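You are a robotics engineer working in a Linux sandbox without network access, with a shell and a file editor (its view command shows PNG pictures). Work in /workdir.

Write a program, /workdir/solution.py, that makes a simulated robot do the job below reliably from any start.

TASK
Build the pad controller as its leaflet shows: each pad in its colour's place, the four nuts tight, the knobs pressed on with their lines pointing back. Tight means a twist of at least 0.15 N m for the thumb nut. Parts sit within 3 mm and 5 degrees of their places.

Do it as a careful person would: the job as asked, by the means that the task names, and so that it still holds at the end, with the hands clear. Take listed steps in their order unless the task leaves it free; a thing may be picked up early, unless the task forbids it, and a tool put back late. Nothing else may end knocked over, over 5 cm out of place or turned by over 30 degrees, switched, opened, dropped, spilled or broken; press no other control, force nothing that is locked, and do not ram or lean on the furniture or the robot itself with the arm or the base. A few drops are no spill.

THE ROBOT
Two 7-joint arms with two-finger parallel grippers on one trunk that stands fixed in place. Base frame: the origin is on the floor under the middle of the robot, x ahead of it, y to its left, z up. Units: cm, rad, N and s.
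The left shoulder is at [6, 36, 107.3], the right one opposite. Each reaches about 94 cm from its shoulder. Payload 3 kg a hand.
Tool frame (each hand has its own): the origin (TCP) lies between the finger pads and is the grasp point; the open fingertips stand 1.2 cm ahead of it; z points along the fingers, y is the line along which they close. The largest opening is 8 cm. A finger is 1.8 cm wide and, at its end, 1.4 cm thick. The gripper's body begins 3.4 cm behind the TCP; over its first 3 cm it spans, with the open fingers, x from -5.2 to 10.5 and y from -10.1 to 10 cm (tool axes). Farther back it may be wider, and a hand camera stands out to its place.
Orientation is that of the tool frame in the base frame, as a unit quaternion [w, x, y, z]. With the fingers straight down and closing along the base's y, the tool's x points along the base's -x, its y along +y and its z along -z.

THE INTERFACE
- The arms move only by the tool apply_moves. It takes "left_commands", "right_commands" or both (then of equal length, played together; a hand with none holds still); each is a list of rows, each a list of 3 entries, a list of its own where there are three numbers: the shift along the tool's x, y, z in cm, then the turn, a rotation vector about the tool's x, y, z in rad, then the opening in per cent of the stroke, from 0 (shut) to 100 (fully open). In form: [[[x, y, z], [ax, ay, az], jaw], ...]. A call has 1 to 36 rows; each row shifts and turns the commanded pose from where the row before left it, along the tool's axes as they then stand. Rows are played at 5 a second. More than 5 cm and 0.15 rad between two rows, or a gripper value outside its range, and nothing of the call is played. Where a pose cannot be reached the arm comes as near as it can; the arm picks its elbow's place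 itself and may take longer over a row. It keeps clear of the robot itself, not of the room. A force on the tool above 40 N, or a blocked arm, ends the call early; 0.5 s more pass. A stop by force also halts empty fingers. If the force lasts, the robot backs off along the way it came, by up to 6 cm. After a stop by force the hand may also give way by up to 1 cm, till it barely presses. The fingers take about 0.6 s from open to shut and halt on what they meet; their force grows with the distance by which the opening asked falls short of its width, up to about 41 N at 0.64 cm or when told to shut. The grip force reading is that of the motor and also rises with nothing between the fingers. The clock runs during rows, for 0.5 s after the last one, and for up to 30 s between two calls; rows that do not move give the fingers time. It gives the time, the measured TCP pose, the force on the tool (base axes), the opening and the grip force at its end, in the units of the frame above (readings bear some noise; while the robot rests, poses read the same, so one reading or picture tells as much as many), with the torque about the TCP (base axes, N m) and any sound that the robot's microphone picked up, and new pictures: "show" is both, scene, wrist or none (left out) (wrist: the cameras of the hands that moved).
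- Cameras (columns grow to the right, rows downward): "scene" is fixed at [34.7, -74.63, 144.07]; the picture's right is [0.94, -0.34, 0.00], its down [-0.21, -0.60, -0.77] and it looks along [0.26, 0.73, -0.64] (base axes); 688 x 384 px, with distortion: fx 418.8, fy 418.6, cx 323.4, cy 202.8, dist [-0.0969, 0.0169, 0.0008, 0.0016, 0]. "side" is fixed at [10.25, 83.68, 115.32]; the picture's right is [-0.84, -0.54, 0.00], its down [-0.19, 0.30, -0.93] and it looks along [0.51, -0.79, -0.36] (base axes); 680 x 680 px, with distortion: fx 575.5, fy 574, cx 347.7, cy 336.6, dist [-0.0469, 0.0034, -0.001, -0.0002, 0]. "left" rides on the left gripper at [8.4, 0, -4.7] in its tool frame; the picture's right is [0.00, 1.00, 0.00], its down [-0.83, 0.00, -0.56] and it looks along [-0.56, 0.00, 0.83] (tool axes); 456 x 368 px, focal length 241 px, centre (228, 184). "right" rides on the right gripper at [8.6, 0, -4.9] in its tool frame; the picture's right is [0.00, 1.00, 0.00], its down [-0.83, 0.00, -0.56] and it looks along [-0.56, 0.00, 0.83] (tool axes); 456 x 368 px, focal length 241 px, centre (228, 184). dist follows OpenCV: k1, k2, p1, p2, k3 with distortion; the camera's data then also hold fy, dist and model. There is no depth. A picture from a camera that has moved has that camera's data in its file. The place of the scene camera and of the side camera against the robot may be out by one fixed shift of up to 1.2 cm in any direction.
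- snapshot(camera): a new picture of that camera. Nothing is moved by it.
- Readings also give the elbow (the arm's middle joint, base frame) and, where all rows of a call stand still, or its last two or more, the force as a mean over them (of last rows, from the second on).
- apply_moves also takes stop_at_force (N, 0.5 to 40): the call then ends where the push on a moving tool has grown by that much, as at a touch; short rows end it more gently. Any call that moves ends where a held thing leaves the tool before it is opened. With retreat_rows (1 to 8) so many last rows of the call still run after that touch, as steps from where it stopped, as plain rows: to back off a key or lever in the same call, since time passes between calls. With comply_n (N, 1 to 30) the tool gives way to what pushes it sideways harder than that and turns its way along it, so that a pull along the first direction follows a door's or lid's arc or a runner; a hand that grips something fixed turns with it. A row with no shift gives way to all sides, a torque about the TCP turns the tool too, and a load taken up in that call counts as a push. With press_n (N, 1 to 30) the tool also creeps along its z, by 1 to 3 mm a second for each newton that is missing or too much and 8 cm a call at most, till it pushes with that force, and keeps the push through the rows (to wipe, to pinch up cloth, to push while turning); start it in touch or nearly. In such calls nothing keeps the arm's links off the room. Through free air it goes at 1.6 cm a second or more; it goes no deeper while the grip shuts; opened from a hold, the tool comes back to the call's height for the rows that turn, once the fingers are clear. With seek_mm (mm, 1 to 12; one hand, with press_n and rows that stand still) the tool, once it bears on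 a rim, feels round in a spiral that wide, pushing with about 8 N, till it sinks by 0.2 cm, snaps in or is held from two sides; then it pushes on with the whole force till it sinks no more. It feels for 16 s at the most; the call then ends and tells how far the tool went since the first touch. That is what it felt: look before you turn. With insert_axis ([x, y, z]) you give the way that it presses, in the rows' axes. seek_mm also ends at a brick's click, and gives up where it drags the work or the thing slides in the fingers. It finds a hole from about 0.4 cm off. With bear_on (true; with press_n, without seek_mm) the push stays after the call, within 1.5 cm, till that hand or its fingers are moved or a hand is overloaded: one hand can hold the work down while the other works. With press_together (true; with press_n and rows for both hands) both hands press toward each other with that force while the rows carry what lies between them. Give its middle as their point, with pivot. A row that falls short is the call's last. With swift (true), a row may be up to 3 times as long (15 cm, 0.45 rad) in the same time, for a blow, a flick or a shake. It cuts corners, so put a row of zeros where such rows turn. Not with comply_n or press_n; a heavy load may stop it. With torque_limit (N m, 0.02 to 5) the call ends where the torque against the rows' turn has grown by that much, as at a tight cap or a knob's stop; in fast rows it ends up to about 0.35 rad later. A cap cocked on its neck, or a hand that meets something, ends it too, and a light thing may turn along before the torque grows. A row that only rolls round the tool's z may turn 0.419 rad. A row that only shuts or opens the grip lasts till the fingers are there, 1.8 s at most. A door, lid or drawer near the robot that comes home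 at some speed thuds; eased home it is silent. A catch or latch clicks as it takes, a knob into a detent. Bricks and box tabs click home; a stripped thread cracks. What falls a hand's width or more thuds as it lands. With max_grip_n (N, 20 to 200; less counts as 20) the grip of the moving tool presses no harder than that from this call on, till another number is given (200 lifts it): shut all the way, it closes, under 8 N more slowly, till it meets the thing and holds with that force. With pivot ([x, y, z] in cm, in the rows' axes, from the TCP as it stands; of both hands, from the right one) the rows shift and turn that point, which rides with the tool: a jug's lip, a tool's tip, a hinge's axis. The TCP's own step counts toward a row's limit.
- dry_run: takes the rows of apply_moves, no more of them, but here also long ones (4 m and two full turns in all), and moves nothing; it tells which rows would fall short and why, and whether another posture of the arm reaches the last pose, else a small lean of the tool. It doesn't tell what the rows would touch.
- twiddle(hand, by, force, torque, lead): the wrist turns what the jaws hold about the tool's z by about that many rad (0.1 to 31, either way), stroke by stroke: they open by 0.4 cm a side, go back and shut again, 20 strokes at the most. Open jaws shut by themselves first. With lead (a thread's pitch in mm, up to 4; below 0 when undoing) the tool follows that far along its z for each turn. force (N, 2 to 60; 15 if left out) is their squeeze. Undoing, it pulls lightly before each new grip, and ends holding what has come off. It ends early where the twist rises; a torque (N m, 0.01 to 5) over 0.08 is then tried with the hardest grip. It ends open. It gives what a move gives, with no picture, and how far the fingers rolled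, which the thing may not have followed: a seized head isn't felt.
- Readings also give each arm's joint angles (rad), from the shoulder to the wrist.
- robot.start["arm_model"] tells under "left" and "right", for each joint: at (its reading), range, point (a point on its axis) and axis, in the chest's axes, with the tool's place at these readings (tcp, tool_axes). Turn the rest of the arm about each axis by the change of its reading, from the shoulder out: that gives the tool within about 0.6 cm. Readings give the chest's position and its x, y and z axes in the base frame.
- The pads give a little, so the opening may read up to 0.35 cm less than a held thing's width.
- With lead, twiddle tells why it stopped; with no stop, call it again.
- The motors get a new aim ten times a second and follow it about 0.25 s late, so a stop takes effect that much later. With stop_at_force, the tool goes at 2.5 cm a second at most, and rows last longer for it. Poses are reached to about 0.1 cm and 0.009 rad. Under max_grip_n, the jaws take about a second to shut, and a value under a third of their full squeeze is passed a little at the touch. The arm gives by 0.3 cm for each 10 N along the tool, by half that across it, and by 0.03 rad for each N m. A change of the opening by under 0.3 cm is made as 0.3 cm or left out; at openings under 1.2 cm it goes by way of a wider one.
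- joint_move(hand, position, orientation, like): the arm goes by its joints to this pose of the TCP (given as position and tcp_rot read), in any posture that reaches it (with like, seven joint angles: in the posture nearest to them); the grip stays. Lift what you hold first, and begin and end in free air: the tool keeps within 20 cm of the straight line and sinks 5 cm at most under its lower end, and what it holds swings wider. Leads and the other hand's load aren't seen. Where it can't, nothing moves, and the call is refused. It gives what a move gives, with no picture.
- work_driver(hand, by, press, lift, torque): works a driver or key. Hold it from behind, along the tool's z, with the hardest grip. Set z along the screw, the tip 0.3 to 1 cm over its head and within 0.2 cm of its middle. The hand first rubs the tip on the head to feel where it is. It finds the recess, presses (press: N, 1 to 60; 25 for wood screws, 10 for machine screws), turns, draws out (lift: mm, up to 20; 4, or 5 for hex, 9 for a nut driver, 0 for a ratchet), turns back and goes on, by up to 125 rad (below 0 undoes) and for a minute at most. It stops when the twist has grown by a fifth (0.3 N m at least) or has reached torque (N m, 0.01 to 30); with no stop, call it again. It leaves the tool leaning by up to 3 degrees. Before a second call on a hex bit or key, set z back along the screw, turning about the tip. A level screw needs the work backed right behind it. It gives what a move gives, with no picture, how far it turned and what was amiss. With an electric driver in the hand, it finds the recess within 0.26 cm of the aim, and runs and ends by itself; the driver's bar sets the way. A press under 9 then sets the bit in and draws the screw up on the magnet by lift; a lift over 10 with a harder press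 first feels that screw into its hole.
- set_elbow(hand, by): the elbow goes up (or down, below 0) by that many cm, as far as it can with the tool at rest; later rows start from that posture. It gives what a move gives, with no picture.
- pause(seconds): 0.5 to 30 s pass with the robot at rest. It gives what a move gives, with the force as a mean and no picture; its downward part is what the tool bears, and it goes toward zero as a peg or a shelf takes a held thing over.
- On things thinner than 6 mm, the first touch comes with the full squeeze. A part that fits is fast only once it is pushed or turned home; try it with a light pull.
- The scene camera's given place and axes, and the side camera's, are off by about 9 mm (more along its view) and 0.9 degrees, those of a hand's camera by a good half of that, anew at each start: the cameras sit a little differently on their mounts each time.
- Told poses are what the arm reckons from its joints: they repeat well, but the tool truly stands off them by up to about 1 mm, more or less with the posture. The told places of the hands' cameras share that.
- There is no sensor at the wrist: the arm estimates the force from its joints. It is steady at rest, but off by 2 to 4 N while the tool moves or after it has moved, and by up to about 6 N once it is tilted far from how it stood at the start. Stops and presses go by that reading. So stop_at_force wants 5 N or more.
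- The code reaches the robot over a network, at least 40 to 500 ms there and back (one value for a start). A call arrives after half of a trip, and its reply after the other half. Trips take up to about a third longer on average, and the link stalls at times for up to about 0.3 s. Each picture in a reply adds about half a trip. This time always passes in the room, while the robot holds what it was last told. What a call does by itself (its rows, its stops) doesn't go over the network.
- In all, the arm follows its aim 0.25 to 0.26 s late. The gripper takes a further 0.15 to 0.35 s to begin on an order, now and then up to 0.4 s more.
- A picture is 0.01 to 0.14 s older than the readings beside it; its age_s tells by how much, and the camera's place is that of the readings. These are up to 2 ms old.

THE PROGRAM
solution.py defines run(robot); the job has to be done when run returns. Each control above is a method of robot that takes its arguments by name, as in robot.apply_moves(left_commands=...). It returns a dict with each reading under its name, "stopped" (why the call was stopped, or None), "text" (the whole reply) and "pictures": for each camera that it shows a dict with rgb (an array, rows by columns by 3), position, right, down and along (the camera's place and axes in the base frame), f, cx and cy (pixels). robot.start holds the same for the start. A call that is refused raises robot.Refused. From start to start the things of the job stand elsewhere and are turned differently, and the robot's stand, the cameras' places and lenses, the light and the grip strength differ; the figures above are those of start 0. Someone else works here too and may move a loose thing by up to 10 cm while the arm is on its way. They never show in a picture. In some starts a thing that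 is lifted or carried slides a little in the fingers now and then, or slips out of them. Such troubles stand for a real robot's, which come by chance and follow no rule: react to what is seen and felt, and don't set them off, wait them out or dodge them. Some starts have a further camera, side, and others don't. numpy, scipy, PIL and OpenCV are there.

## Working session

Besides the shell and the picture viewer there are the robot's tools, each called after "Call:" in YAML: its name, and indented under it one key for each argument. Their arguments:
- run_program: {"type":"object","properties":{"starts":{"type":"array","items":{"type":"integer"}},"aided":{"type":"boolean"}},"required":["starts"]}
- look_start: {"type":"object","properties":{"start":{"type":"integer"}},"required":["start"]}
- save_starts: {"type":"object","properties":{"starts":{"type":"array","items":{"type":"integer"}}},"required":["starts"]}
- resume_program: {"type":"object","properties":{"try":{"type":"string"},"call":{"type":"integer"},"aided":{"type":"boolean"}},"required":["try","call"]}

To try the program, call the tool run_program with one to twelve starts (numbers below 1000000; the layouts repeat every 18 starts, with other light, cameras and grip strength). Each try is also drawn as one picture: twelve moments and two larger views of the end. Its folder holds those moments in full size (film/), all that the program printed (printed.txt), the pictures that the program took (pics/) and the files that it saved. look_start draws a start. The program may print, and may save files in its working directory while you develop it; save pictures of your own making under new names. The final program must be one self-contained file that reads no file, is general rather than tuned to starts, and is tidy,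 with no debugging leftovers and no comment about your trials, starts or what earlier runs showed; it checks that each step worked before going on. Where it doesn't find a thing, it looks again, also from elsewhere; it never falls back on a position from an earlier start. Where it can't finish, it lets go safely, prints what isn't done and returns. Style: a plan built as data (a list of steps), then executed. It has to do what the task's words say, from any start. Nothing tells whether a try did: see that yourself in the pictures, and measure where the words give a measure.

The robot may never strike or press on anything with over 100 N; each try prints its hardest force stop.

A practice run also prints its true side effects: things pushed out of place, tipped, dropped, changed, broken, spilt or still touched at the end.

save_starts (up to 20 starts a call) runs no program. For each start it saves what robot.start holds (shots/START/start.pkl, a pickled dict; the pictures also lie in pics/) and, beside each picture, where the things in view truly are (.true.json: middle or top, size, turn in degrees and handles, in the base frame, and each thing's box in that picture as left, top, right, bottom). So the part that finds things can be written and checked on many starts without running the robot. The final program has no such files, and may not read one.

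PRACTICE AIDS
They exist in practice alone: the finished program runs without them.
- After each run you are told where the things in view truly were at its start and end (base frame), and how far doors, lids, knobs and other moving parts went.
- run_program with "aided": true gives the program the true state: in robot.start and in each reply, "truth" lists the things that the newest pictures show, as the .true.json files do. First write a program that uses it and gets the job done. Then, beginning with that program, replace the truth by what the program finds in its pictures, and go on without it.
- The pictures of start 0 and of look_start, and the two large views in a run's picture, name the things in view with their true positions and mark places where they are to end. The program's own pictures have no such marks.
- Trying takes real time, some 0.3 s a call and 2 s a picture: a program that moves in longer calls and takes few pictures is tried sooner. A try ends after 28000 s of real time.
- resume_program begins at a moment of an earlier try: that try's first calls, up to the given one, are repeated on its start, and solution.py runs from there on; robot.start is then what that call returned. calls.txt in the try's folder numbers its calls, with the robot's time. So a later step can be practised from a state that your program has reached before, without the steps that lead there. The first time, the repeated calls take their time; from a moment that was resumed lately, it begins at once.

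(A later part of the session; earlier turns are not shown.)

```bash
cd /workdir; cat src/e_scene.py src/f_moves.py
```

```text
# ---------------------------------------------------------------- what is known of the table

class Scene:
    def __init__(self):
        self.poses = {}  # of base, board and plate
        self.laid = []  # the sheets that lie on the base
        self.mounted = {}  # the small parts in their places, by their places in the kit
        self.loose = []
        self.front = 0.0  # the x at which the things on the table begin
        self.bare = np.zeros(BENCH.places.shape[:2], bool)  # where the table was last seen to be empty
        self.low = np.zeros(self.bare.shape, bool)  # where nothing tall stands

    def set_pose(self, name, pose):
        """Takes note of a pose, and moves along what is assembled with that thing."""
        assembly = ["base", *self.laid]
        if name in assembly:
            change = pose @ inverse(self.poses[name])
            change = level_pose(*(pose[:2, 3] - turn([0, 0, yaw_of(change)])[:2, :2] @ self.poses[name][:2, 3]), 0,
                                yaw_of(change))
            self.poses.update({other: change @ self.poses[other] for other in assembly})
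            for part in self.mounted.values():
                part.pose = change @ part.pose
        else:
            self.poses[name] = pose

    def seat_of(self, name):
        return moved(self.poses["base"], [0, 0, SEAT[name]])

    def solids(self, without=None):
        """The base and the sheets as convex solids."""
        return [carry(pose, box(middle, half, -FLOOR_HEIGHT if name == "base" else -0.2, top))
                for name, pose in self.poses.items() if name != without for middle, half, top in BLOCKS[name]]

    def mounted_solids(self, margin=0.0):
        return [part.solid(margin) for part in self.mounted.values()]

    def solids_on(self, name):
        """The parts that stand on a sheet and may hide its edges."""
        return [part.solid() for part in self.mounted.values() if (part.name in PADS) == (name == "board")]

    def pin_under(self, part):
        """The stud that a nut stands on, or the shaft that a knob stands on."""
        spots = {"nut": STUDS, "knob": SHAFTS}.get(part.name, []) if "plate" in self.laid and part.upright else []
        return next((spot for spot in spots if apart(carry(self.poses["plate"], [*spot, 0]), part.place) < 0.6), None)

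    def ground(self, place):
        """The height at which a small part would lie at this place."""
        return max([TABLE] + [pose[2, 3] for name, pose in self.poses.items()
                              if (abs(carry(inverse(pose), [*place[:2], pose[2, 3]])[:2]) < SHEET).all()])

    def is_on_base(self, place, margin=0.0):
        return (abs(carry(inverse(self.poses["base"]), place)[:2]) < np.add(SHEET, margin)).all()

    def masks(self, picture):
        """For each kind of part, where its colour shows without being that of something mounted."""
        masks, green = part_masks(picture), picture.toned(np.asarray)[..., 1]
        if "plate" in self.laid:
            plate = picture.cover([carry(self.poses["plate"], box((0, 0), SHEET, 0, 0)), *self.mounted_solids()])
            white = green[plate & picture.shows("white", "black")]
            masks["nut"] = np.where(plate, solid_patches(picture.shows("brass"), 5), masks["nut"])
            masks["knob"] &= ~plate | solid_patches(green < 0.35 * (np.median(white) if len(white) else 1), 7)
        for part in self.mounted.values():
            masks[part.name] &= ~picture.cover([part.solid(0.15)])
        return {name: mask & (picture.free() > 0) for name, mask in masks.items()}

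    def is_mounted(self, part):
        return any(np.linalg.norm(part.place - other.place) < 0.8 for other in self.mounted.values())

    def sightings(self, picture):
        """The loose parts that the picture shows in full, taken to stand upright."""
        known = picture.shows("wood", "brass", "orange") | picture.cover(self.solids())
        rim, masks = grown(picture.free() == 0, 3), self.masks(picture)
        for name, mask in [*masks.items(), ("nut", masks["yellow"] & masks["nut"])]:
            for contour in cv2.findContours(np.uint8(mask), cv2.RETR_EXTERNAL, cv2.CHAIN_APPROX_NONE)[0]:
                pixels, kind = contour[:, 0] + 0.5, KINDS[name]
                if len(pixels) < 16 or cv2.contourArea(contour) < 0.75 * cv2.contourArea(cv2.convexHull(contour)):
                    continue
                ground = self.ground(picture.on_level(pixels.mean(axis=0), TABLE + 2))
                outline = np.float32(picture.on_level(pixels, ground + 0.55 * kind.height)[:, :2])
                (x, y), sizes, angle = cv2.minAreaRect(outline)
                if not (kind.areas[0] < cv2.contourArea(outline) < kind.areas[1] and max(sizes) < 2.6 * min(sizes)):
                    continue
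                inside = cv2.fillPoly(np.zeros(mask.shape, np.uint8), [contour], 1) > 0
                if not rim[inside].any() and known[grown(inside, 13) & ~grown(inside, 7)].mean() > 0.5:
                    found = fit_part(Part(name, level_pose(x, y, ground, np.radians(angle))), [picture], (4, 3, 2, 1.5))
                    holed = name in PADS and not mask[~grown(~inside, 9)].all()
                    yield Part(name, found.pose, int(found.share < 0.6) + int(found.share < 0.3) + int(holed))

    def note(self, pictures, first=False):
        """Brings the loose parts and the maps up to date. But at first, a part that turns up anew is in doubt."""
        fresh, bare, in_view = [], False, False
        for picture in pictures:
            parts = list(self.sightings(picture))
            fresh += [(100 * part.doubts + np.linalg.norm(part.place - picture.eye[:3, 3]), part) for part in parts]
            free, low = picture.free(), picture.shows("wood", "brass", "orange") & ~picture.woodwork
            solids = self.solids() + self.mounted_solids(0.4) + [part.solid(0.4) for part in parts]
            low = free * ~grown(opened(~(low | grown(picture.cover(solids), 7)), 3), 3)
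            self.low |= sample(low, BENCH.pixels(picture, TABLE + 3.5)) > 0
            pixels = BENCH.pixels(picture, TABLE + 0.6)
            near = np.linalg.norm(BENCH.places - picture.eye[:2, 3], axis=-1) < picture.eye[2, 3] - TABLE
            in_view |= near & (sample(free, pixels) > 0)
            bare |= near & (sample((picture.shows("wood") & ~picture.woodwork) * free, pixels) > 0)
        self.bare = np.where(in_view, ~opened(~bare, 2), self.bare)
        inner, earlier, self.loose = BENCH.clearance(~in_view), [] if first else self.loose, []
        for _, part in sorted(fresh, key=lambda pair: pair[0]):
            if not any(part.is_near(other, 1.7) for other in self.loose):
                known = next((other for other in earlier if part.is_near(other, 1.7 if other.doubts else 0.7)), None)
                if known is None:
                    part.doubts += not first
                elif part.doubts == 0 or known.doubts:
                    known.pose = part.pose
                self.loose.append(known or part)
        self.loose += [part for part in earlier if BENCH.read(inner, part.place) < 3.5
                       and not any(part.is_near(other, 1.7) for other in self.loose)]

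    def relief(self, without=None):
        """How high things stand, leaving out one part or sheet."""
        heights = np.where(self.bare, 0, TRESTLE_HEIGHT)
        if isinstance(without, Part):
            heights[BENCH.outline(without.solid(0.45))] = 0
        parts = [part for part in [*self.loose, *self.mounted.values()] if part is not without and not part.doubts]
        for solid in self.solids(without) + [part.solid() for part in parts]:
            heights = np.maximum(heights, BENCH.outline(solid) * (solid[:, 2].max() - TABLE))
        heights[opened(~self.low, 6) & (BENCH.places[..., 0] > self.front)] = 28
        return Relief(heights)


class Relief:
    def __init__(self, heights):
        self.heights, self.distances = heights, {}

    def clearance(self, points):
        """For each point, how far it is from anything that reaches its height; below 0 inside."""
        heights = points[..., 2] - TABLE
        levels = np.floor(np.clip(heights, 0, 7) / 0.25) * 0.25
        clearance = np.where(heights < 0.1, 3 * (heights - 0.6), 99.0)
        for level in np.unique(levels):
            if level not in self.distances:
                taken = self.heights > level
                self.distances[level] = BENCH.clearance(taken) - BENCH.clearance(~taken) - BENCH.step / 2
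            here = (levels == level) & (heights < self.heights.max())
            clearance[here] = np.minimum(clearance[here], BENCH.read(self.distances[level], points[here]))
        return clearance

    def crowding(self, poses, opening, load=None, headroom=0.0):
        """For each tool pose, by how many cm the gripper and its load come nearer to things than they should."""
        flank = [(0, TIP), (1.4, TIP), (1.5, 0.2), (1.6, -0.9), (2.3, -2.2)]
        fingers = [(x, side * (opening / 2 + out), z) for x in (-0.9, 0, 0.9) for side in (-1, 1) for out, z in flank]
        bar = corners((-5, -1, 3.5), np.linspace(-10, 10, 9), (-3.4, -10))
        body = np.vstack([bar, corners((6, 8.5, 10.5), (-2, 2), (-3.4, -7.5)), corners((-5, 5), (-5, 5), (-17, -26))])
        groups = [(fingers, 0.6, 0), (body, 1.8, 0.5)] + ([] if load is None else [(load, 0.6, 0)])
        return np.maximum(0, np.max([
            margin - self.clearance(np.stack([carry(pose, points) for pose in poses]) - [0, 0, sag + headroom]).min(1)
            for points, margin, sag in groups], axis=0))


# ---------------------------------------------------------------- looking, fetching and carrying

Choice = namedtuple("Choice", "cost pose opening width", defaults=[None])  # width: of what a grip is to close on
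SURVEY = [(55, 42, -0.45), (55, 12, -0.45), (68, 12, 0), (70, 42, 0)]  # x, y (towards the hand's side) and lean
SECOND_SURVEY = [(47, 27, -0.5), (58, -3, -0.3), (74, 27, 0.1), (62, 55, -0.3)]
LEANS = (0, 0.15, 0.3, 0.38, -0.15, -0.3, -0.45, -0.6, -0.75)  # below 0, the camera is on the upper side
STEEP_LEANS = (0.5, -0.9, -1.05)  # for turning a part over
GRIP_HEIGHT = 0.58  # of the fingertips over a part's foot: clear of a pad's flange and of its pocket's rim


def load_solid(load):
    """Points of what a hand holds, in the tool's frame."""
    if load.name in KINDS:
        return Part(load.name, load.pose).solid()
    return carry(load.pose, corners(*(np.linspace(-half, half, 9) for half in SHEET), (-0.2,)))


def grips(part, tips):
    """Ways to take a part with the fingertips that high over what it lies on; the nearer to its axis, the better."""
    kind, axis, ground = KINDS[part.name], part.pose[:3, 2], part.solid()[:, 2].min()
    upward = axis / axis[2] if abs(axis[2]) > 0.6 else np.array([0, 0, 1])
    spins = around(4 if part.name in PADS else 24 if part.upright else 48)
    ways = -np.stack([np.cos(spins), np.sin(spins)], axis=1) @ part.pose[:3, :2].T
    spans = [(spin, way, kind.width) for spin, way in zip(spins, ways) if abs(way[2]) < abs(ways[:, 2]).min() + 0.03]
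    spans += [(0, side * axis, kind.height) for side in (-1, 1) if abs(axis[2]) < 0.25]
    rooms = {1.7: 0, 0.9: 0.5}  # between the open fingers and the part, and their costs
    if part.name in PADS and part.upright:
        rooms[0.2] = 1 if part.snags else 2.7
    for (spin, way, width), lean, room, raised in product(spans, LEANS, rooms, (0, 0.4)):
        height = ground + min(tips + raised, kind.height - 0.65) + 0.55 * np.cos(lean) + 0.9 * abs(np.sin(lean))
        pose = tool_pose(part.place + max(0, height - part.place[2]) * upward, np.arctan2(-way[0], way[1]), lean)
        slant = np.arccos(np.clip(-pose[:3, 2] @ axis, -1, 1))
        if part.upright:
            askew = abs(wrap(spin)) if part.name == "knob" else 0
            cost = (3 + slant if lean else 0) + (2 if askew > 0.3 else askew)
        else:
            cost = 4 * slant + (2 + abs(lean)) * (width != kind.width) + 2 * (slant > 2 and lean < 0)
        cost += rooms[room] + 2 * raised + 3 * sum(abs(pose[:3, 1] @ snag) > 0.9 for snag in part.snags)
        yield Choice(cost, nudged(pose, [0, 0, 0.55 - TIP, 0, 0, 0]), width + room, width)


class Worker:
    def __init__(self, robot):
        self.hands = [Hand(robot, "left"), Hand(robot, "right")]
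        self.scene = Scene()
        self.safe = None  # where parts may be set down
        self.kept_clear = np.zeros(BENCH.places.shape[:2], bool)
        self.mistaken = []  # the parts that weren't there on a closer look

    def other(self, hand):
        return self.hands[1 - self.hands.index(hand)]

    def nearest_hand(self, place):
        return min(self.hands, key=lambda hand: apart(hand.shoulder, place))

    def hand_for(self, place):
        """Of the hands that reach a place, the one that is nearer to it now; else that with the nearer shoulder."""
        hands = [hand for hand in self.hands if hand.reaches(place)] or [self.nearest_hand(place)]
        return min(hands, key=lambda hand: apart(hand.pose[:3, 3], place))

    def choose(self, hand, choices, relief=None):
        """Of the choices, the cheapest once strain, crowding and the wrist's turn are counted in."""
        relief, yaw = relief or self.scene.relief(), hand.split(hand.aim)[6]
        best = Choice(np.inf, None, None)
        for choice in sorted(choices, key=lambda choice: choice.cost):
            if choice.cost >= best.cost:
                break
            cost = choice.cost + 10 * hand.strain(choice.pose) + 0.03 * abs(hand.split(choice.pose)[6] - yaw)
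            if cost < best.cost:
                crowding = relief.crowding([choice.pose], choice.opening)[0]
                cost += crowding * (3 + 4 * crowding)
                best = min(best, choice._replace(cost=cost), key=lambda choice: choice.cost)
        return best

    def route(self, hand, goal):
        """The lowest way to the goal that is clear."""
        relief = self.scene.relief(hand.load and hand.load.name)
        start, load, best = hand.aim, hand.load and load_solid(hand.load), (np.inf, None)
        for lift, bend in product((0, 1.5, 3, 5, 8, 30), (0, 9, 18)):
            cost = 0.03 * lift + 0.01 * bend
            if cost < best[0]:
                low = max(start[2, 3], goal[2, 3])
                top = max(low, min(low + lift, TABLE + 31))
                route = [moved(pose, [-back, 0, top - pose[2, 3]])
                         for pose, back in ((start, 0), (hand.between(start, goal, 0.5), bend), (goal, 0))] + [goal]
                way = list(hand.way(route, 1.5))
                cost += (relief.crowding(way, max(hand.jaw, hand.width), load, 0.7) ** 2).sum()
                cost += sum(max(0, hand.strain(pose) - 2) for pose in way[::4])
                best = min(best, (cost, route), key=lambda pair: pair[0])
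        return best[1]

    def travel(self, hand, goal, alone=True):
        """Goes to the goal once the other hand has made room; from a fresh posture where the arm can't follow."""
        if alone:
            self.park(self.other(hand))
        step = 2.5 if hand.load else 3.5
        if hand.load or not hand.is_wound():
            with suppress(Shortfall):
                return hand.go(*self.route(hand, goal), step=step)
        hand.unwind()
        hand.go(*self.route(hand, goal), step=step)

    def park(self, hand):
        if np.linalg.norm(hand.miss(hand.home)[:3]) > 2:
            self.travel(hand, hand.home, alone=False)

    def look(self, hand, target, distance=24, lean=-0.6, yaw=None):
        """A picture of the target, from straight above unless another lean is asked for or needed."""
        hand.jaw, firm = 8.0, 0.1 if yaw is None else 1.0
        yaw = hand.split(hand.aim)[6] if yaw is None else yaw
        views = [Choice(firm * abs(wrap(turned)) + 4 * more, view_pose(target, distance, yaw + turned, lean + more), 8)
                 for turned, more in product(around(16), (0, 0.2, 0.4, 0.6))]
        self.travel(hand, self.choose(hand, views).pose)
        return hand.picture()

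    def sweep(self, views):
        """Pictures of the whole table."""
        pictures = []
        for hand in self.hands:
            self.park(self.other(hand))
            self.park(hand)
            hand.jaw = 8.0
            for x, y, lean in views:
                hand.go(tool_pose([x, y * hand.side, TABLE + 30], 0, lean))
                pictures.append(hand.picture())
            hand.go(hand.home)
        return pictures

    def choose_part(self, name, target):
        """The part of that name which is best taken to the target, and the hand for it."""
        def doubts(part):
            return part.doubts and part.doubts + sum(part.is_near(other, 2) for other in self.mistaken)

        def cost(pair):
            hand, part = pair
            detour = 25 * (not hand.reaches(part.pose[:3, 3])) + 12 * (not hand.reaches(target))
            return (detour + 100 * doubts(part) + apart(part.place, target) + 0.05 * apart(hand.pose[:3, 3], part.place)
                    + 2 * max(0, apart(hand.shoulder, part.place) - 76))

        for views, most in ((None, 1), (SURVEY, 2), (SECOND_SURVEY, 4)):
            if views:
                self.scene.note(self.sweep(views))
            parts = [part for part in self.scene.loose if part.name == name and doubts(part) <= most
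                     and BENCH.read(BENCH.clearance(self.safe), part.place) < 18]
            if parts:
                return min(product(self.hands, parts), key=cost)
        raise Trouble(f"no {name} is to be found")

    def examine(self, hand, part):
        """Looks at a part from above, and from more sides if it is in doubt; whether it is there."""
        scene = self.scene
        pictures, earlier = [self.look(hand, part.place)], scene.loose
        scene.note(pictures)
        if part not in scene.loose:
            for other in scene.loose:
                if other not in earlier and other.is_near(part, 12):
                    other.doubts = max(1, other.doubts - 1)
            return False
        if part.doubts or fit_part(part, pictures).share < 0.6:
            yaw = hand.easy_yaw(part.place)
            pictures += [self.look(hand, part.place, 18, 0, yaw + turned) for turned in (-2.0, 0, 2.0)]
            masks = [scene.masks(picture)[part.name] for picture in pictures]
            found = fit_any_way(part, pictures, masks, scene.ground(part.place))
            if found.share < 0.55 or scene.is_mounted(Part(part.name, found.pose)):
                scene.loose.remove(part)
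                return False
            part.pose, part.doubts = found.pose, 1
            if part.upright and abs(found.pose[2, 3] - TABLE) < 0.2:
                part.pose, part.doubts = level_pose(*found.pose[:2, 3], TABLE, yaw_of(found.pose)), 0
        return True

    def pick(self, hand, part, tips=GRIP_HEIGHT):
        grip = self.choose(hand, grips(part, tips if part.upright else 0.25), self.scene.relief(part))
        hand.jaw = grip.opening
        self.travel(hand, nudged(grip.pose, [0, 0, -3.5, 0, 0, 0]))
        found = fit_part(part, [hand.picture()], (8, 6, 4, 3, 2))
        seen = Part(part.name, found.pose)
        if found.share < 0.35 or not part.is_near(seen, 0.7):
            part.doubts = 1
            raise Trouble(f"the {part.name} isn't as it was seen")
        turned = wrap(yaw_of(found.pose) - yaw_of(part.pose)) * (part.upright and part.name != "nut")
        pose, part.pose = swung(grip.pose, np.r_[seen.place - part.place, 0, 0, turned]), found.pose
        hand.go(nudged(pose, [0, 0, -2.2, 0, 0, 0]), step=1.5)
        arrived = hand.play(pose, step=0.5, rest=1, stop_at_force=12) or hand.pose[2, 3] < pose[2, 3] + 0.3
        for radius in (0.15, 0.3):
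            if not arrived and pose[2, 2] < -0.99:
                hand.lower(pose)
                hand.wiggle(pose, radius, 0.02)
                arrived = hand.lower(pose) < 0.3
        if arrived:
            hand.set_jaw(0, max_grip_n=20 if part.name in PADS else 200)
        if not arrived or abs(hand.width - grip.width) > (0.5 if part.doubts else 0.3):
            hand.release(max(grip.opening, grip.width + 0.7))
            part.doubts, part.snags = 1, (*part.snags, pose[:3, 1])
            raise Trouble(f"the fingers didn't close on the {part.name}")
        self.scene.loose.remove(part)
        held = inverse(pose) @ part.pose
        held[[0, 2], 3] = (inverse(hand.pose) @ part.pose)[[0, 2], 3]
        hand.load = Load(part.name, held, hand.width)
        if not hand.play(moved(hand.aim, [0, 0, 1]), step=0.5, slack=0.33):
            hand.play(moved(hand.aim, [0, 0, -0.6]), step=0.3)
            hand.release(grip.opening)
            raise Trouble(f"the {part.name} doesn't come away")

    def free_spot(self, hand, receiver):
        """A place on the table with room for the fingers, near the hand and best within the receiver's reach."""
        room = BENCH.clearance((self.scene.relief().heights > 0) | self.kept_clear)
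        costs = np.linalg.norm(BENCH.places - hand.pose[:2, 3], axis=-1) + 25 * np.maximum(0, 4.6 - room)
        costs += 4 * np.maximum(0, 13 - BENCH.clearance(self.scene.relief().heights > 4)) + 1000 * ~self.safe
        if tilt_of(hand.pose @ hand.load.pose) > 1:  # it may tumble
            costs += 6 * np.maximum(0, 5 - BENCH.clearance(~self.safe))
        for arm, weight in ((hand, 30), (receiver, 8), (self.other(receiver), 0.5)):
            costs += weight * np.maximum(0, np.linalg.norm(BENCH.places - arm.shoulder[:2], axis=-1) - 74.5)
        return np.r_[BENCH.places.reshape(-1, 2)[costs.argmin()], TABLE]

    def set_aside(self, hand, receiver):
        """Puts the part that the hand holds on the table, as upright as can be, and so that the receiver can take it."""
        spot, load = self.free_spot(hand, receiver), hand.load
        lowest = np.vstack([load_solid(load), corners((-0.9, 0.9), (-2.4, 2.4), (TIP + 0.15,))])
        overturned = np.pi - 0.12 - np.arctan2(KINDS[load.name].radius, KINDS[load.name].height / 2)
        outward, choices = unit(spot[:2] - hand.shoulder[:2]), []
        for yaw, lean in product(around(24), LEANS + STEEP_LEANS):
            pose = tool_pose(spot, yaw, lean)
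            part = Part(load.name, pose @ load.pose)
            cost = 8 * tilt_of(part.pose) + 12 * (tilt_of(part.pose) > overturned)
            cost += 30 * max(0, pose[:2, 2] @ outward - 0.6)  # the wrist would hang low
            cost += load.name == "knob" and abs(wrap(yaw_of(part.pose) + np.pi / 2 - receiver.easy_yaw(spot))) > 2.2
            pose = moved(pose, [*(spot - part.place)[:2], TABLE - carry(pose, lowest)[:, 2].min()])
            choices += [Choice(cost + 4.5 * drop, moved(pose, [0, 0, drop]), hand.width + 1) for drop in (0, 0.7, 1.4, 2.1)]
        pose = self.choose(hand, choices).pose
        self.travel(hand, moved(pose, [0, 0, 1.6]))
        hand.lower(moved(pose, [0, 0, -0.1]), 0.35)
        part = Part(load.name, hand.pose @ load.pose)
        yaw, doubts = yaw_of(part.pose), int(tilt_of(part.pose) > 0.1)
        self.scene.loose.append(Part(load.name, level_pose(*spot, yaw), doubts))
        hand.release(hand.width + 1)

    def fetch(self, name, target, tips=GRIP_HEIGHT):
        """Takes up a part in a grip that suits the target, setting it down on the way where that is needed."""
        for _ in range(14):
            hand, part = self.choose_part(name, target)
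            if not self.examine(hand, part):
                self.mistaken.append(part)
                continue
            self.pick(hand, part, tips if hand.reaches(target) else GRIP_HEIGHT)
            held = hand.load.pose
            if hand.reaches(target) and not part.doubts and held[2, 2] < -0.995 and (name != "knob" or held[0, 1] < -0.95):
                return hand
            self.set_aside(hand, hand if hand.reaches(target) else self.other(hand))
        raise Trouble(f"no {name} could be taken up as it is needed")

    def retrieve(self, hand, name, place):
        """Looks for a part that has fallen near this place, and sets it aside unless it stands free on the table."""
        scene, tried = self.scene, [part for part in self.scene.loose if not part.doubts]
        for distance, lean, yaw in ((26, -0.6, None), (26, -0.1, 1.5), (26, -0.1, -1.5)):
            scene.note([self.look(hand, [*place[:2], TABLE + 2], distance, lean, yaw and hand.easy_yaw(place) + yaw)])
            parts = [part for part in scene.loose if part.name == name and part not in tried and apart(part.place, place) < 25]
            for part in sorted(parts, key=lambda part: 10 * part.doubts + apart(part.place, place))[:3]:
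                tried.append(part)
                hand = self.hand_for(part.place)
                if not self.examine(hand, part):
                    continue
                if spot := scene.pin_under(part):
                    scene.loose.remove(part)
                    scene.mounted[spot] = Part(name, part.pose)
                elif part.doubts or scene.is_on_base(part.place, 2):
                    self.pick(hand, part)
                    self.set_aside(hand, hand)
                return
```

```bash
cd /workdir; sed -n 1,330p src/g_job.py
```

```text
# ---------------------------------------------------------------- the steps of the job

class Builder(Worker):
    def __init__(self, robot):
        super().__init__(robot)
        self.done = set()  # the goals of the plan that have been reached
        self.overview = []  # the first pictures
        self.order = None  # the pads' colours, pocket by pocket
        self.trestles = {}  # where the sheets lay at first
        self.fallen = []  # the small parts that have been lost, where they were last known
        self.stray = set()  # the sheets that have been let go where they don't belong
        self.snags = []  # the places on a stray sheet at which the fingers have failed to close

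    def survey(self, _):
        """Finds everything, and learns how the hands' cameras sit."""
        scene, pictures = self.scene, []
        for hand in self.hands:
            hand.go(moved(hand.aim, [0, 0, max(0, hand.home[2, 3] - hand.aim[2, 3])]), hand.home)
        for views in (SURVEY, SECOND_SURVEY):
            pictures += self.sweep(views)
            for hand in self.hands:
                hand.lens.gains = white_balance([picture for picture in pictures if picture.lens is hand.lens])
            heights = {"base": FLOOR_HEIGHT, **{name: TRESTLE_HEIGHT + THICKNESS[name] for name in THICKNESS}}
            matches = {name: match_stencil(name, pictures, TABLE + height) for name, height in heights.items()}
            if min(score for _, score in matches.values()) > 0.55:
                break
        else:
            raise Trouble("base, board and plate aren't all to be found")
        scene.poses = {name: pose for name, (pose, _) in matches.items()}
        self.take_stock(pictures)
        for hand in self.hands:
            pictures.append(self.calibrate(hand, pictures))
        base = fit(SHAPES["base"], scene.poses["base"], pictures, LEVEL, (6, 4, 3, 2), tone=hues).pose
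        scene.poses["base"] = facing_front(base, pictures)
        self.take_stock(pictures)
        self.overview, self.trestles = pictures, {name: scene.poses[name] for name in THICKNESS}

    def take_stock(self, pictures):
        scene = self.scene
        scene.low[:] = False
        scene.note(pictures, first=True)
        scene.loose = [part for part in scene.loose if scene.ground(part.place) == TABLE]
        places = np.vstack([part.place for part in scene.loose if not part.doubts] + scene.solids())
        self.safe, scene.front = BENCH.outline(places), places[:, 0].min()

    def calibrate(self, hand, earlier):
        """Fits the camera's place on its mount, and the table's height, on the sheet that lies nearest."""
        name = min(THICKNESS, key=lambda name: apart(self.scene.poses[name][:3, 3], hand.shoulder))
        for _ in range(3):
            pictures = [self.look(hand, self.scene.poses[name][:3, 3], 27, -0.45, -1.2 * hand.side)]
            pose = match_stencil(name, pictures, self.scene.poses[name][2, 3])[0]
            self.scene.poses[name] = pose = fit(SHAPES[name], pose, pictures, LEVEL, (10, 8, 6, 4)).pose
            for yaw in (-3.0, -1.5, 0.0):
                self.travel(hand, tool_pose(pose[:3, 3] + [0, 0, 6], yaw * hand.side))
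                pictures.append(hand.picture())
            hand.lens.error = np.zeros(6)
            found = fit(SHAPES[name], pose, pictures, UPRIGHT, (16, 12, 10, 8, 6, 4, 3, 2, 1.5), calibrate=True)
            if found.share > 0.8:
                rise = TABLE + TRESTLE_HEIGHT + THICKNESS[name] - found.pose[2, 3]
                self.scene.poses[name] = moved(found.pose, [0, 0, rise])
                hand.rise, hand.aim = hand.rise + rise, moved(hand.aim, [0, 0, rise])
                for picture in earlier + pictures:
                    picture.tool = moved(picture.tool, [0, 0, rise * (picture.lens is hand.lens)])
                return pictures[0]
        raise Trouble(f"the {hand.name} camera couldn't be calibrated")

    def read_leaflet(self, _):
        base = self.scene.poses["base"]
        votes = Counter(order for picture in self.overview for order in leaflet_orders(picture, base))
        for x, y in product((6, -6, 16, -16), (15, 22)):
            if votes and votes.most_common(1)[0][1] >= max(2, 0.7 * votes.total()):
                self.order = votes.most_common(1)[0][0]
                return
            target = carry(base, [x, y, 2])
            votes.update(leaflet_orders(self.look(self.nearest_hand(target), target, 27, 0, yaw_of(base) + np.pi / 2), base))
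        raise Trouble("the leaflet can't be read")

    def measure(self, hand):
        """Measures where the base and what lies on it stand, as this hand sees it."""
        scene = self.scene
        name = ["base", *scene.laid][-1]
        for _ in range(2):
            pose = scene.poses[name]
            pictures = [self.look(hand, pose[:3, 3], 23, -0.15, yaw_of(pose) + np.pi / 2 + yaw) for yaw in (-0.7, 0, 0.7)]
            hidden, tone = scene.solids_on(name), hues if name == "base" else np.asarray
            found = fit(SHAPES[name], pose, pictures, LEVEL, (8, 6, 4, 3, 2), hidden, tone=tone)
            if found.share > (0.42 if name == "base" else 0.6):
                scene.set_pose(name, found.pose)
                if name != "plate":
                    studs = fit(stud_shape(1.1, 2.1), moved(found.pose, [0, 0, -SEAT.get(name, 0)]), pictures, LEVEL,
                                (3, 2, 1.5), tone=dimmed)
                    scene.poses["base"] = studs.pose if studs.share > 0.6 else scene.poses["base"]
                return pictures
            match = match_stencil(name, pictures, pose[2, 3])[0]
            scene.set_pose(name, level_pose(*match[:3, 3], yaw_of(pose) + wrap(yaw_of(match) - yaw_of(pose), np.pi)))
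        raise Trouble(f"the {name} isn't to be found")

    def within_reach(self, base, spare):
        """Whether each part can be fitted by a hand if the base stands there."""
        scene = self.scene
        carriers = [self.nearest_hand(scene.poses[name][:3, 3]) for name in THICKNESS if name not in scene.laid]
        places = carry(base, [(*spot, 1) for spot in STUDS + SHAFTS + POCKETS])
        room = BENCH.read(BENCH.clearance(scene.relief().heights > 20), places).min()
        return (all(hand.reaches(base[:3, 3], spare) for hand in carriers) and room > 8.5 + spare
                and all(any(hand.reaches(place, spare) for hand in self.hands) for place in places))

    def draw_base(self, _):
        """Where the base stands too far off, clears the table before it and draws it near by its front studs."""
        scene = self.scene
        for _ in range(3):
            base = scene.poses["base"]
            if self.within_reach(base, 0):
                return
            pull = next((pull for pull in np.arange(1, 22, 0.5)
                         if self.within_reach(base @ level_pose(0, -pull, 0), 0.8)), 22)
            self.clear(carry(base, box((0, -pull / 2 - 1), (14.8, 8.6 + pull / 2), 0, 0)))
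            self.measure(self.hands[0])
            self.drag(pull)
            self.measure(self.hands[0])
        raise Trouble("the base is out of reach")

    def clear(self, area):
        """Moves the parts that lie before the base out of this area."""
        scene, self.kept_clear = self.scene, BENCH.outline(area)
        middle, checked = carry(scene.poses["base"], [0, -12, 0]), False
        for _ in range(20):
            parts = [part for part in scene.loose if part.doubts < 2 and BENCH.read(self.kept_clear, part.solid()).any()
                     and carry(inverse(scene.poses["base"]), part.place)[1] < -6]
            if parts:
                hand, checked = self.nearest_hand(parts[0].place), False
                if self.examine(hand, parts[0]):
                    self.pick(hand, parts[0])
                    self.set_aside(hand, hand)
            elif checked:
                return
            else:
                scene.note([self.look(self.nearest_hand(middle), middle, 30)])
                checked = True
        raise Trouble("the table before the base couldn't be cleared")

    def drag(self, pull):
        base = self.scene.poses["base"]
        holds = [base @ tool_pose([*stud, 2.4], yaw) for stud, yaw in zip(STUDS[2:], (0, np.pi))]
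        for hand, hold in zip(self.hands, holds):
            hand.jaw = 3.0
            self.travel(hand, moved(hold, [0, 0, 3]), alone=hand is self.hands[0])
        try:
            for hand, hold in zip(self.hands, holds):
                if not hand.play(hold, step=0.5, rest=1, stop_at_force=12):
                    raise Trouble("the fingers met something beside a stud")
            for hand in self.hands:
                hand.set_jaw(0, max_grip_n=200)
            if any(not 0.25 < hand.width < 0.7 for hand in self.hands):
                raise Trouble("the fingers didn't close on the studs")
            for _ in range(4):
                move_together(self.hands, -pull / 4 * base[:3, 1], 0.7)
                if any(np.linalg.norm(hand.miss(hand.aim)[:3]) > 0.5 for hand in self.hands):
                    break
            self.scene.set_pose("base", moved(base, [*(self.hands[0].pose - holds[0])[:2, 3], 0]))
        finally:
            for hand in self.hands:
                hand.release(3.0)
            self.kept_clear[:] = False

    def locate_sheet(self, hand, name):
        """Finds a sheet on its trestle or, failing that, wherever and however it lies."""
        scene, shape = self.scene, SHAPES[name]
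        pictures = [self.look(hand, scene.poses[name][:3, 3], 27, -0.4)]
        found = fit(shape, scene.poses[name], pictures, LEVEL, (8, 6, 4, 3, 2))
        for _ in range(0 if found.share > 0.75 and name not in self.stray else 3):
            pose = match_stencil(name, pictures[-2:], TABLE + 2.5)[0]
            pictures = [self.look(hand, pose[:3, 3], 29, lean, hand.easy_yaw(pose[:3, 3]) + turned)
                        for lean, turned in ((-0.3, -1.2), (-0.3, 1.2), (-0.6, 0))]
            pose = match_stencil(name, pictures[-1:], TABLE + 2.5)[0]
            starts = [nudged(pose, [0, 0, rise, *tilt, 0]) for rise in (-1.5, 0, 1.5)
                      for tilt in ((0, 0), (0.2, 0), (-0.2, 0), (0, 0.12), (0, -0.12))]
            found = max((fit(shape, start, pictures, ANY, (14, 10, 8, 6, 4, 3, 2)) for start in starts),
                        key=lambda found: found.count)
            if found.share > 0.55:
                break
        if found.share <= 0.55:
            raise Trouble(f"the {name} isn't to be found")
        scene.poses[name] = found.pose

    def pick_sheet(self, hand, name, goal):
        """Takes a sheet by a rib between two of its pockets or windows, so that it can be brought to the goal."""
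        scene = self.scene
        height, width = {"board": (1.23, 0.97), "plate": (0.8, 1.19)}[name]
        relief, choices = scene.relief(name), []
        for (rib, yaw), turned in product(RIBS if name in self.stray else RIBS[:1], (0, np.pi)):
            grip = tool_pose([*rib, height], yaw + turned)
            cost = self.choose(hand, [Choice(0, goal @ grip, 2)], relief).cost
            cost += 0.5 * np.hypot(*rib) + 6 * sum(apart(rib, snag) < 1 for snag in self.snags)
            choices.append(Choice(cost, scene.poses[name] @ grip, 2.25))
        grip = self.choose(hand, choices, relief)
        held, hand.jaw = inverse(grip.pose) @ scene.poses[name], grip.opening
        self.travel(hand, nudged(grip.pose, [0, 0, -3.5, 0, 0, 0]))
        found = fit(SHAPES[name], scene.poses[name], [hand.picture()], UPRIGHT, (8, 6, 4, 3, 2))
        if found.share < 0.5:
            raise Trouble(f"the {name} isn't as it was seen")
        scene.poses[name], pose = found.pose, found.pose @ inverse(held)
        hand.settle(nudged(pose, [0, 0, height - 1.8, 0, 0, 0]), 0.1)
        hand.lower(moved(pose, [0, 0, -0.25 * (name == "board")]), 0.35)
        hand.ease_off(0.12 * (name == "board"))
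        hand.set_jaw(0, max_grip_n=200)
        if abs(hand.width - width) > 0.25:
            hand.release(grip.opening)
            self.stray.add(name)
            self.snags.append(inverse(held)[:2, 3])
            raise Trouble(f"the fingers didn't close on the {name}")
        held[2, 3] = (inverse(hand.pose) @ found.pose)[2, 3]
        hand.load = Load(name, held, hand.width)
        self.stray.discard(name)
        self.snags.clear()
        hand.go(moved(hand.aim, [0, 0, 2.5 if scene.is_on_base(pose[:3, 3], 10) else 1]), step=0.3, rest=0)

    def check_sheet_in_hand(self, hand):
        picture, load = hand.picture(), hand.load
        starts = [nudged(picture.tool @ load.pose, [0, 0, -slide, 0, 0, 0]) for slide in (0, 0.4)]
        found = max((fit(SHAPES[load.name], start, [picture], ANY, (10, 7, 5, 3, 2)) for start in starts),
                    key=lambda found: found.count)
        if found.share < 0.6:
            raise Trouble(f"the {load.name} isn't in the fingers as it should be")
        hand.load = load._replace(pose=inverse(picture.tool) @ found.pose)

    def put_back(self, hand):
        """Lays the sheet that the hand holds on its trestle."""
        name = hand.load.name
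        pose = self.trestles[name] @ inverse(hand.load.pose)
        self.travel(hand, moved(pose, [0, 0, 1.5]))
        hand.lower(moved(pose, [0, 0, -0.2]), 0.35)
        self.scene.poses[name] = self.trestles[name]
        hand.release(hand.width + 0.6)

    def lay_sheet(self, name):
        scene = self.scene
        hand = self.nearest_hand(self.trestles[name][:3, 3])
        self.check_pads(list(scene.mounted), self.measure(hand))
        self.locate_sheet(hand, name)
        seat = scene.seat_of(name)
        self.pick_sheet(hand, name, seat)
        over = 2.45 + THICKNESS[name] + SEAT["board"] * (name == "plate") - SEAT[name]
        self.travel(hand, moved(seat @ inverse(hand.load.pose), [0, 0, over + 1.0]))
        self.check_sheet_in_hand(hand)
        pose = seat @ inverse(hand.load.pose)
        hand.settle(moved(pose, [0, 0, over + 0.15]))
        # A sheet drops the last bit of the way: the fingertips would meet the pads, or pinch the board on the floor.
        pose[2, 3] = scene.poses["board"][2, 3] + KINDS["red"].height + TIP if name == "plate" else pose[2, 3] + 0.2
        for radius in (0.08, 0.13, 0.18, 0.24):
            if hand.lower(moved(pose, [0, 0, -0.05])) < 0.25:
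                break
            hand.wiggle(pose, radius, radius / 16)
        scene.poses[name] = hand.pose @ hand.load.pose
        self.stray.add(name)
        hand.release(hand.width + 0.6)
        pictures = [hand.picture(), self.look(hand, seat[:3, 3], 20, -0.1, yaw_of(seat) + np.pi / 2 + 0.7)]
        found = fit(SHAPES[name], seat, pictures, ANY, (12, 8, 5, 3, 2))
        if found.share < 0.6 or not self.accept_sheet(name, found.pose):
            raise Trouble(f"the {name} doesn't lie flat on the base")

    def is_seated(self, name, pose, aside, above):
        """Whether a sheet at this pose has no corner farther than that from where it belongs."""
        rim = box((0, 0), SHEET, 0, 0)
        return (abs(carry(pose, rim) - carry(self.scene.seat_of(name), rim)) < [aside, aside, above]).all()

    def ease_down(self, name):
        """Presses lightly on the ends of a sheet that hangs on the studs or the pads, the higher end first."""
        pose = self.scene.poses[name]
        for place in sorted(carry(pose, [(-10.6, 0, TIP), (10.6, 0, TIP)]), key=lambda place: -place[2]):
            hand = self.hand_for(place)
            goal = self.choose(hand, [Choice(0, tool_pose(place, yaw_of(pose) + yaw), 0) for yaw in (0, np.pi)]).pose
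            hand.jaw = 0.0
            self.travel(hand, moved(goal, [0, 0, 1.5]))
            goal[2, 3] = self.scene.seat_of(name)[2, 3] + TIP
            for radius in (0.15, 0.3):
                if hand.lower(moved(goal, [0, 0, -0.1])) > 0.2:
                    hand.wiggle(goal, radius, 0.0)
            hand.lower(moved(goal, [0, 0, -0.5]), lag=0.4)
            hand.release(0.0)

    def accept_sheet(self, name, pose):
        """Takes a sheet as laid if, at this pose, it lies flat in its seat."""
        seat = self.scene.seat_of(name)
        if not self.is_seated(name, pose, 1.5, 0.3):
            return False
        self.scene.poses[name] = level_pose(*pose[:2, 3], seat[2, 3], yaw_of(pose))
        self.scene.laid.append(name)
        self.stray.discard(name)
        self.done.add(name)
        return True

    def bring_over(self, hand, spot, height, yaws):
        """Holds the part over its spot on the top sheet; returns the pose that the part is to have there."""
        scene, name = self.scene, self.scene.laid[-1]
        poses = [scene.poses[name] @ level_pose(*spot, 0, yaw) @ inverse(hand.load.pose) for yaw in yaws]
        pose = self.choose(hand, [Choice(0, pose, hand.width + 0.3) for pose in poses]).pose
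        target = inverse(scene.poses[name]) @ pose @ hand.load.pose
        self.travel(hand, moved(pose, [0, 0, height]))
        picture = hand.picture()
        self.check_in_hand(hand, picture)
        hidden = [carry(picture.tool, load_solid(hand.load)), *scene.solids_on(name)]
        found = fit(SHAPES[name], scene.poses[name], [picture], UPRIGHT, (8, 6, 4, 3, 2), hidden)
        if found.share < 0.5 or abs(found.pose[2, 3] - scene.poses[name][2, 3]) > 0.3:
            raise Trouble(f"the {name} isn't where it was")
        scene.set_pose(name, found.pose)
        return found.pose @ target

    def check_in_hand(self, hand, picture):
        """Sees how far the part has slid in the fingers, and how a knob's line points."""
        name, pose = hand.load.name, picture.tool @ hand.load.pose
        found = max((fit_part(Part(name, moved(pose, [0, 0, -slide])), [picture], (4, 3, 2), (2, 5) if name == "knob" else (2,))
                     for slide in (0, 0.3, 0.6, 0.9)), key=lambda found: found.count)
        if found.share > 0.5:
            line = fit_part(Part(name, found.pose), [picture], (3, 2)).pose if name == "knob" else pose
            pose = swung(pose, np.r_[0, 0, (found.pose - pose)[2, 3], 0, 0, yaw_of(line) - yaw_of(pose)])
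            hand.load = hand.load._replace(pose=inverse(picture.tool) @ pose)

    def fit_on(self, hand, target, over, rest):
        """Lowers the held part from a height over its target till it rests no more than that far above it."""
        hand.settle(moved(target @ inverse(hand.load.pose), [0, 0, over]))
        for radius in (0.12, 0.2, 0.3, None):
            if hand.lower(moved(target @ inverse(hand.load.pose), [0, 0, -0.1]), 0.35) < rest + 0.1:
                return
            self.check_in_hand(hand, hand.picture())
            if (hand.pose @ hand.load.pose)[2, 3] < target[2, 3] + rest:
                return
            if radius:
                hand.wiggle(target @ inverse(hand.load.pose), radius, 0.03)
        raise Trouble(f"the {hand.load.name} doesn't go into its place")
```

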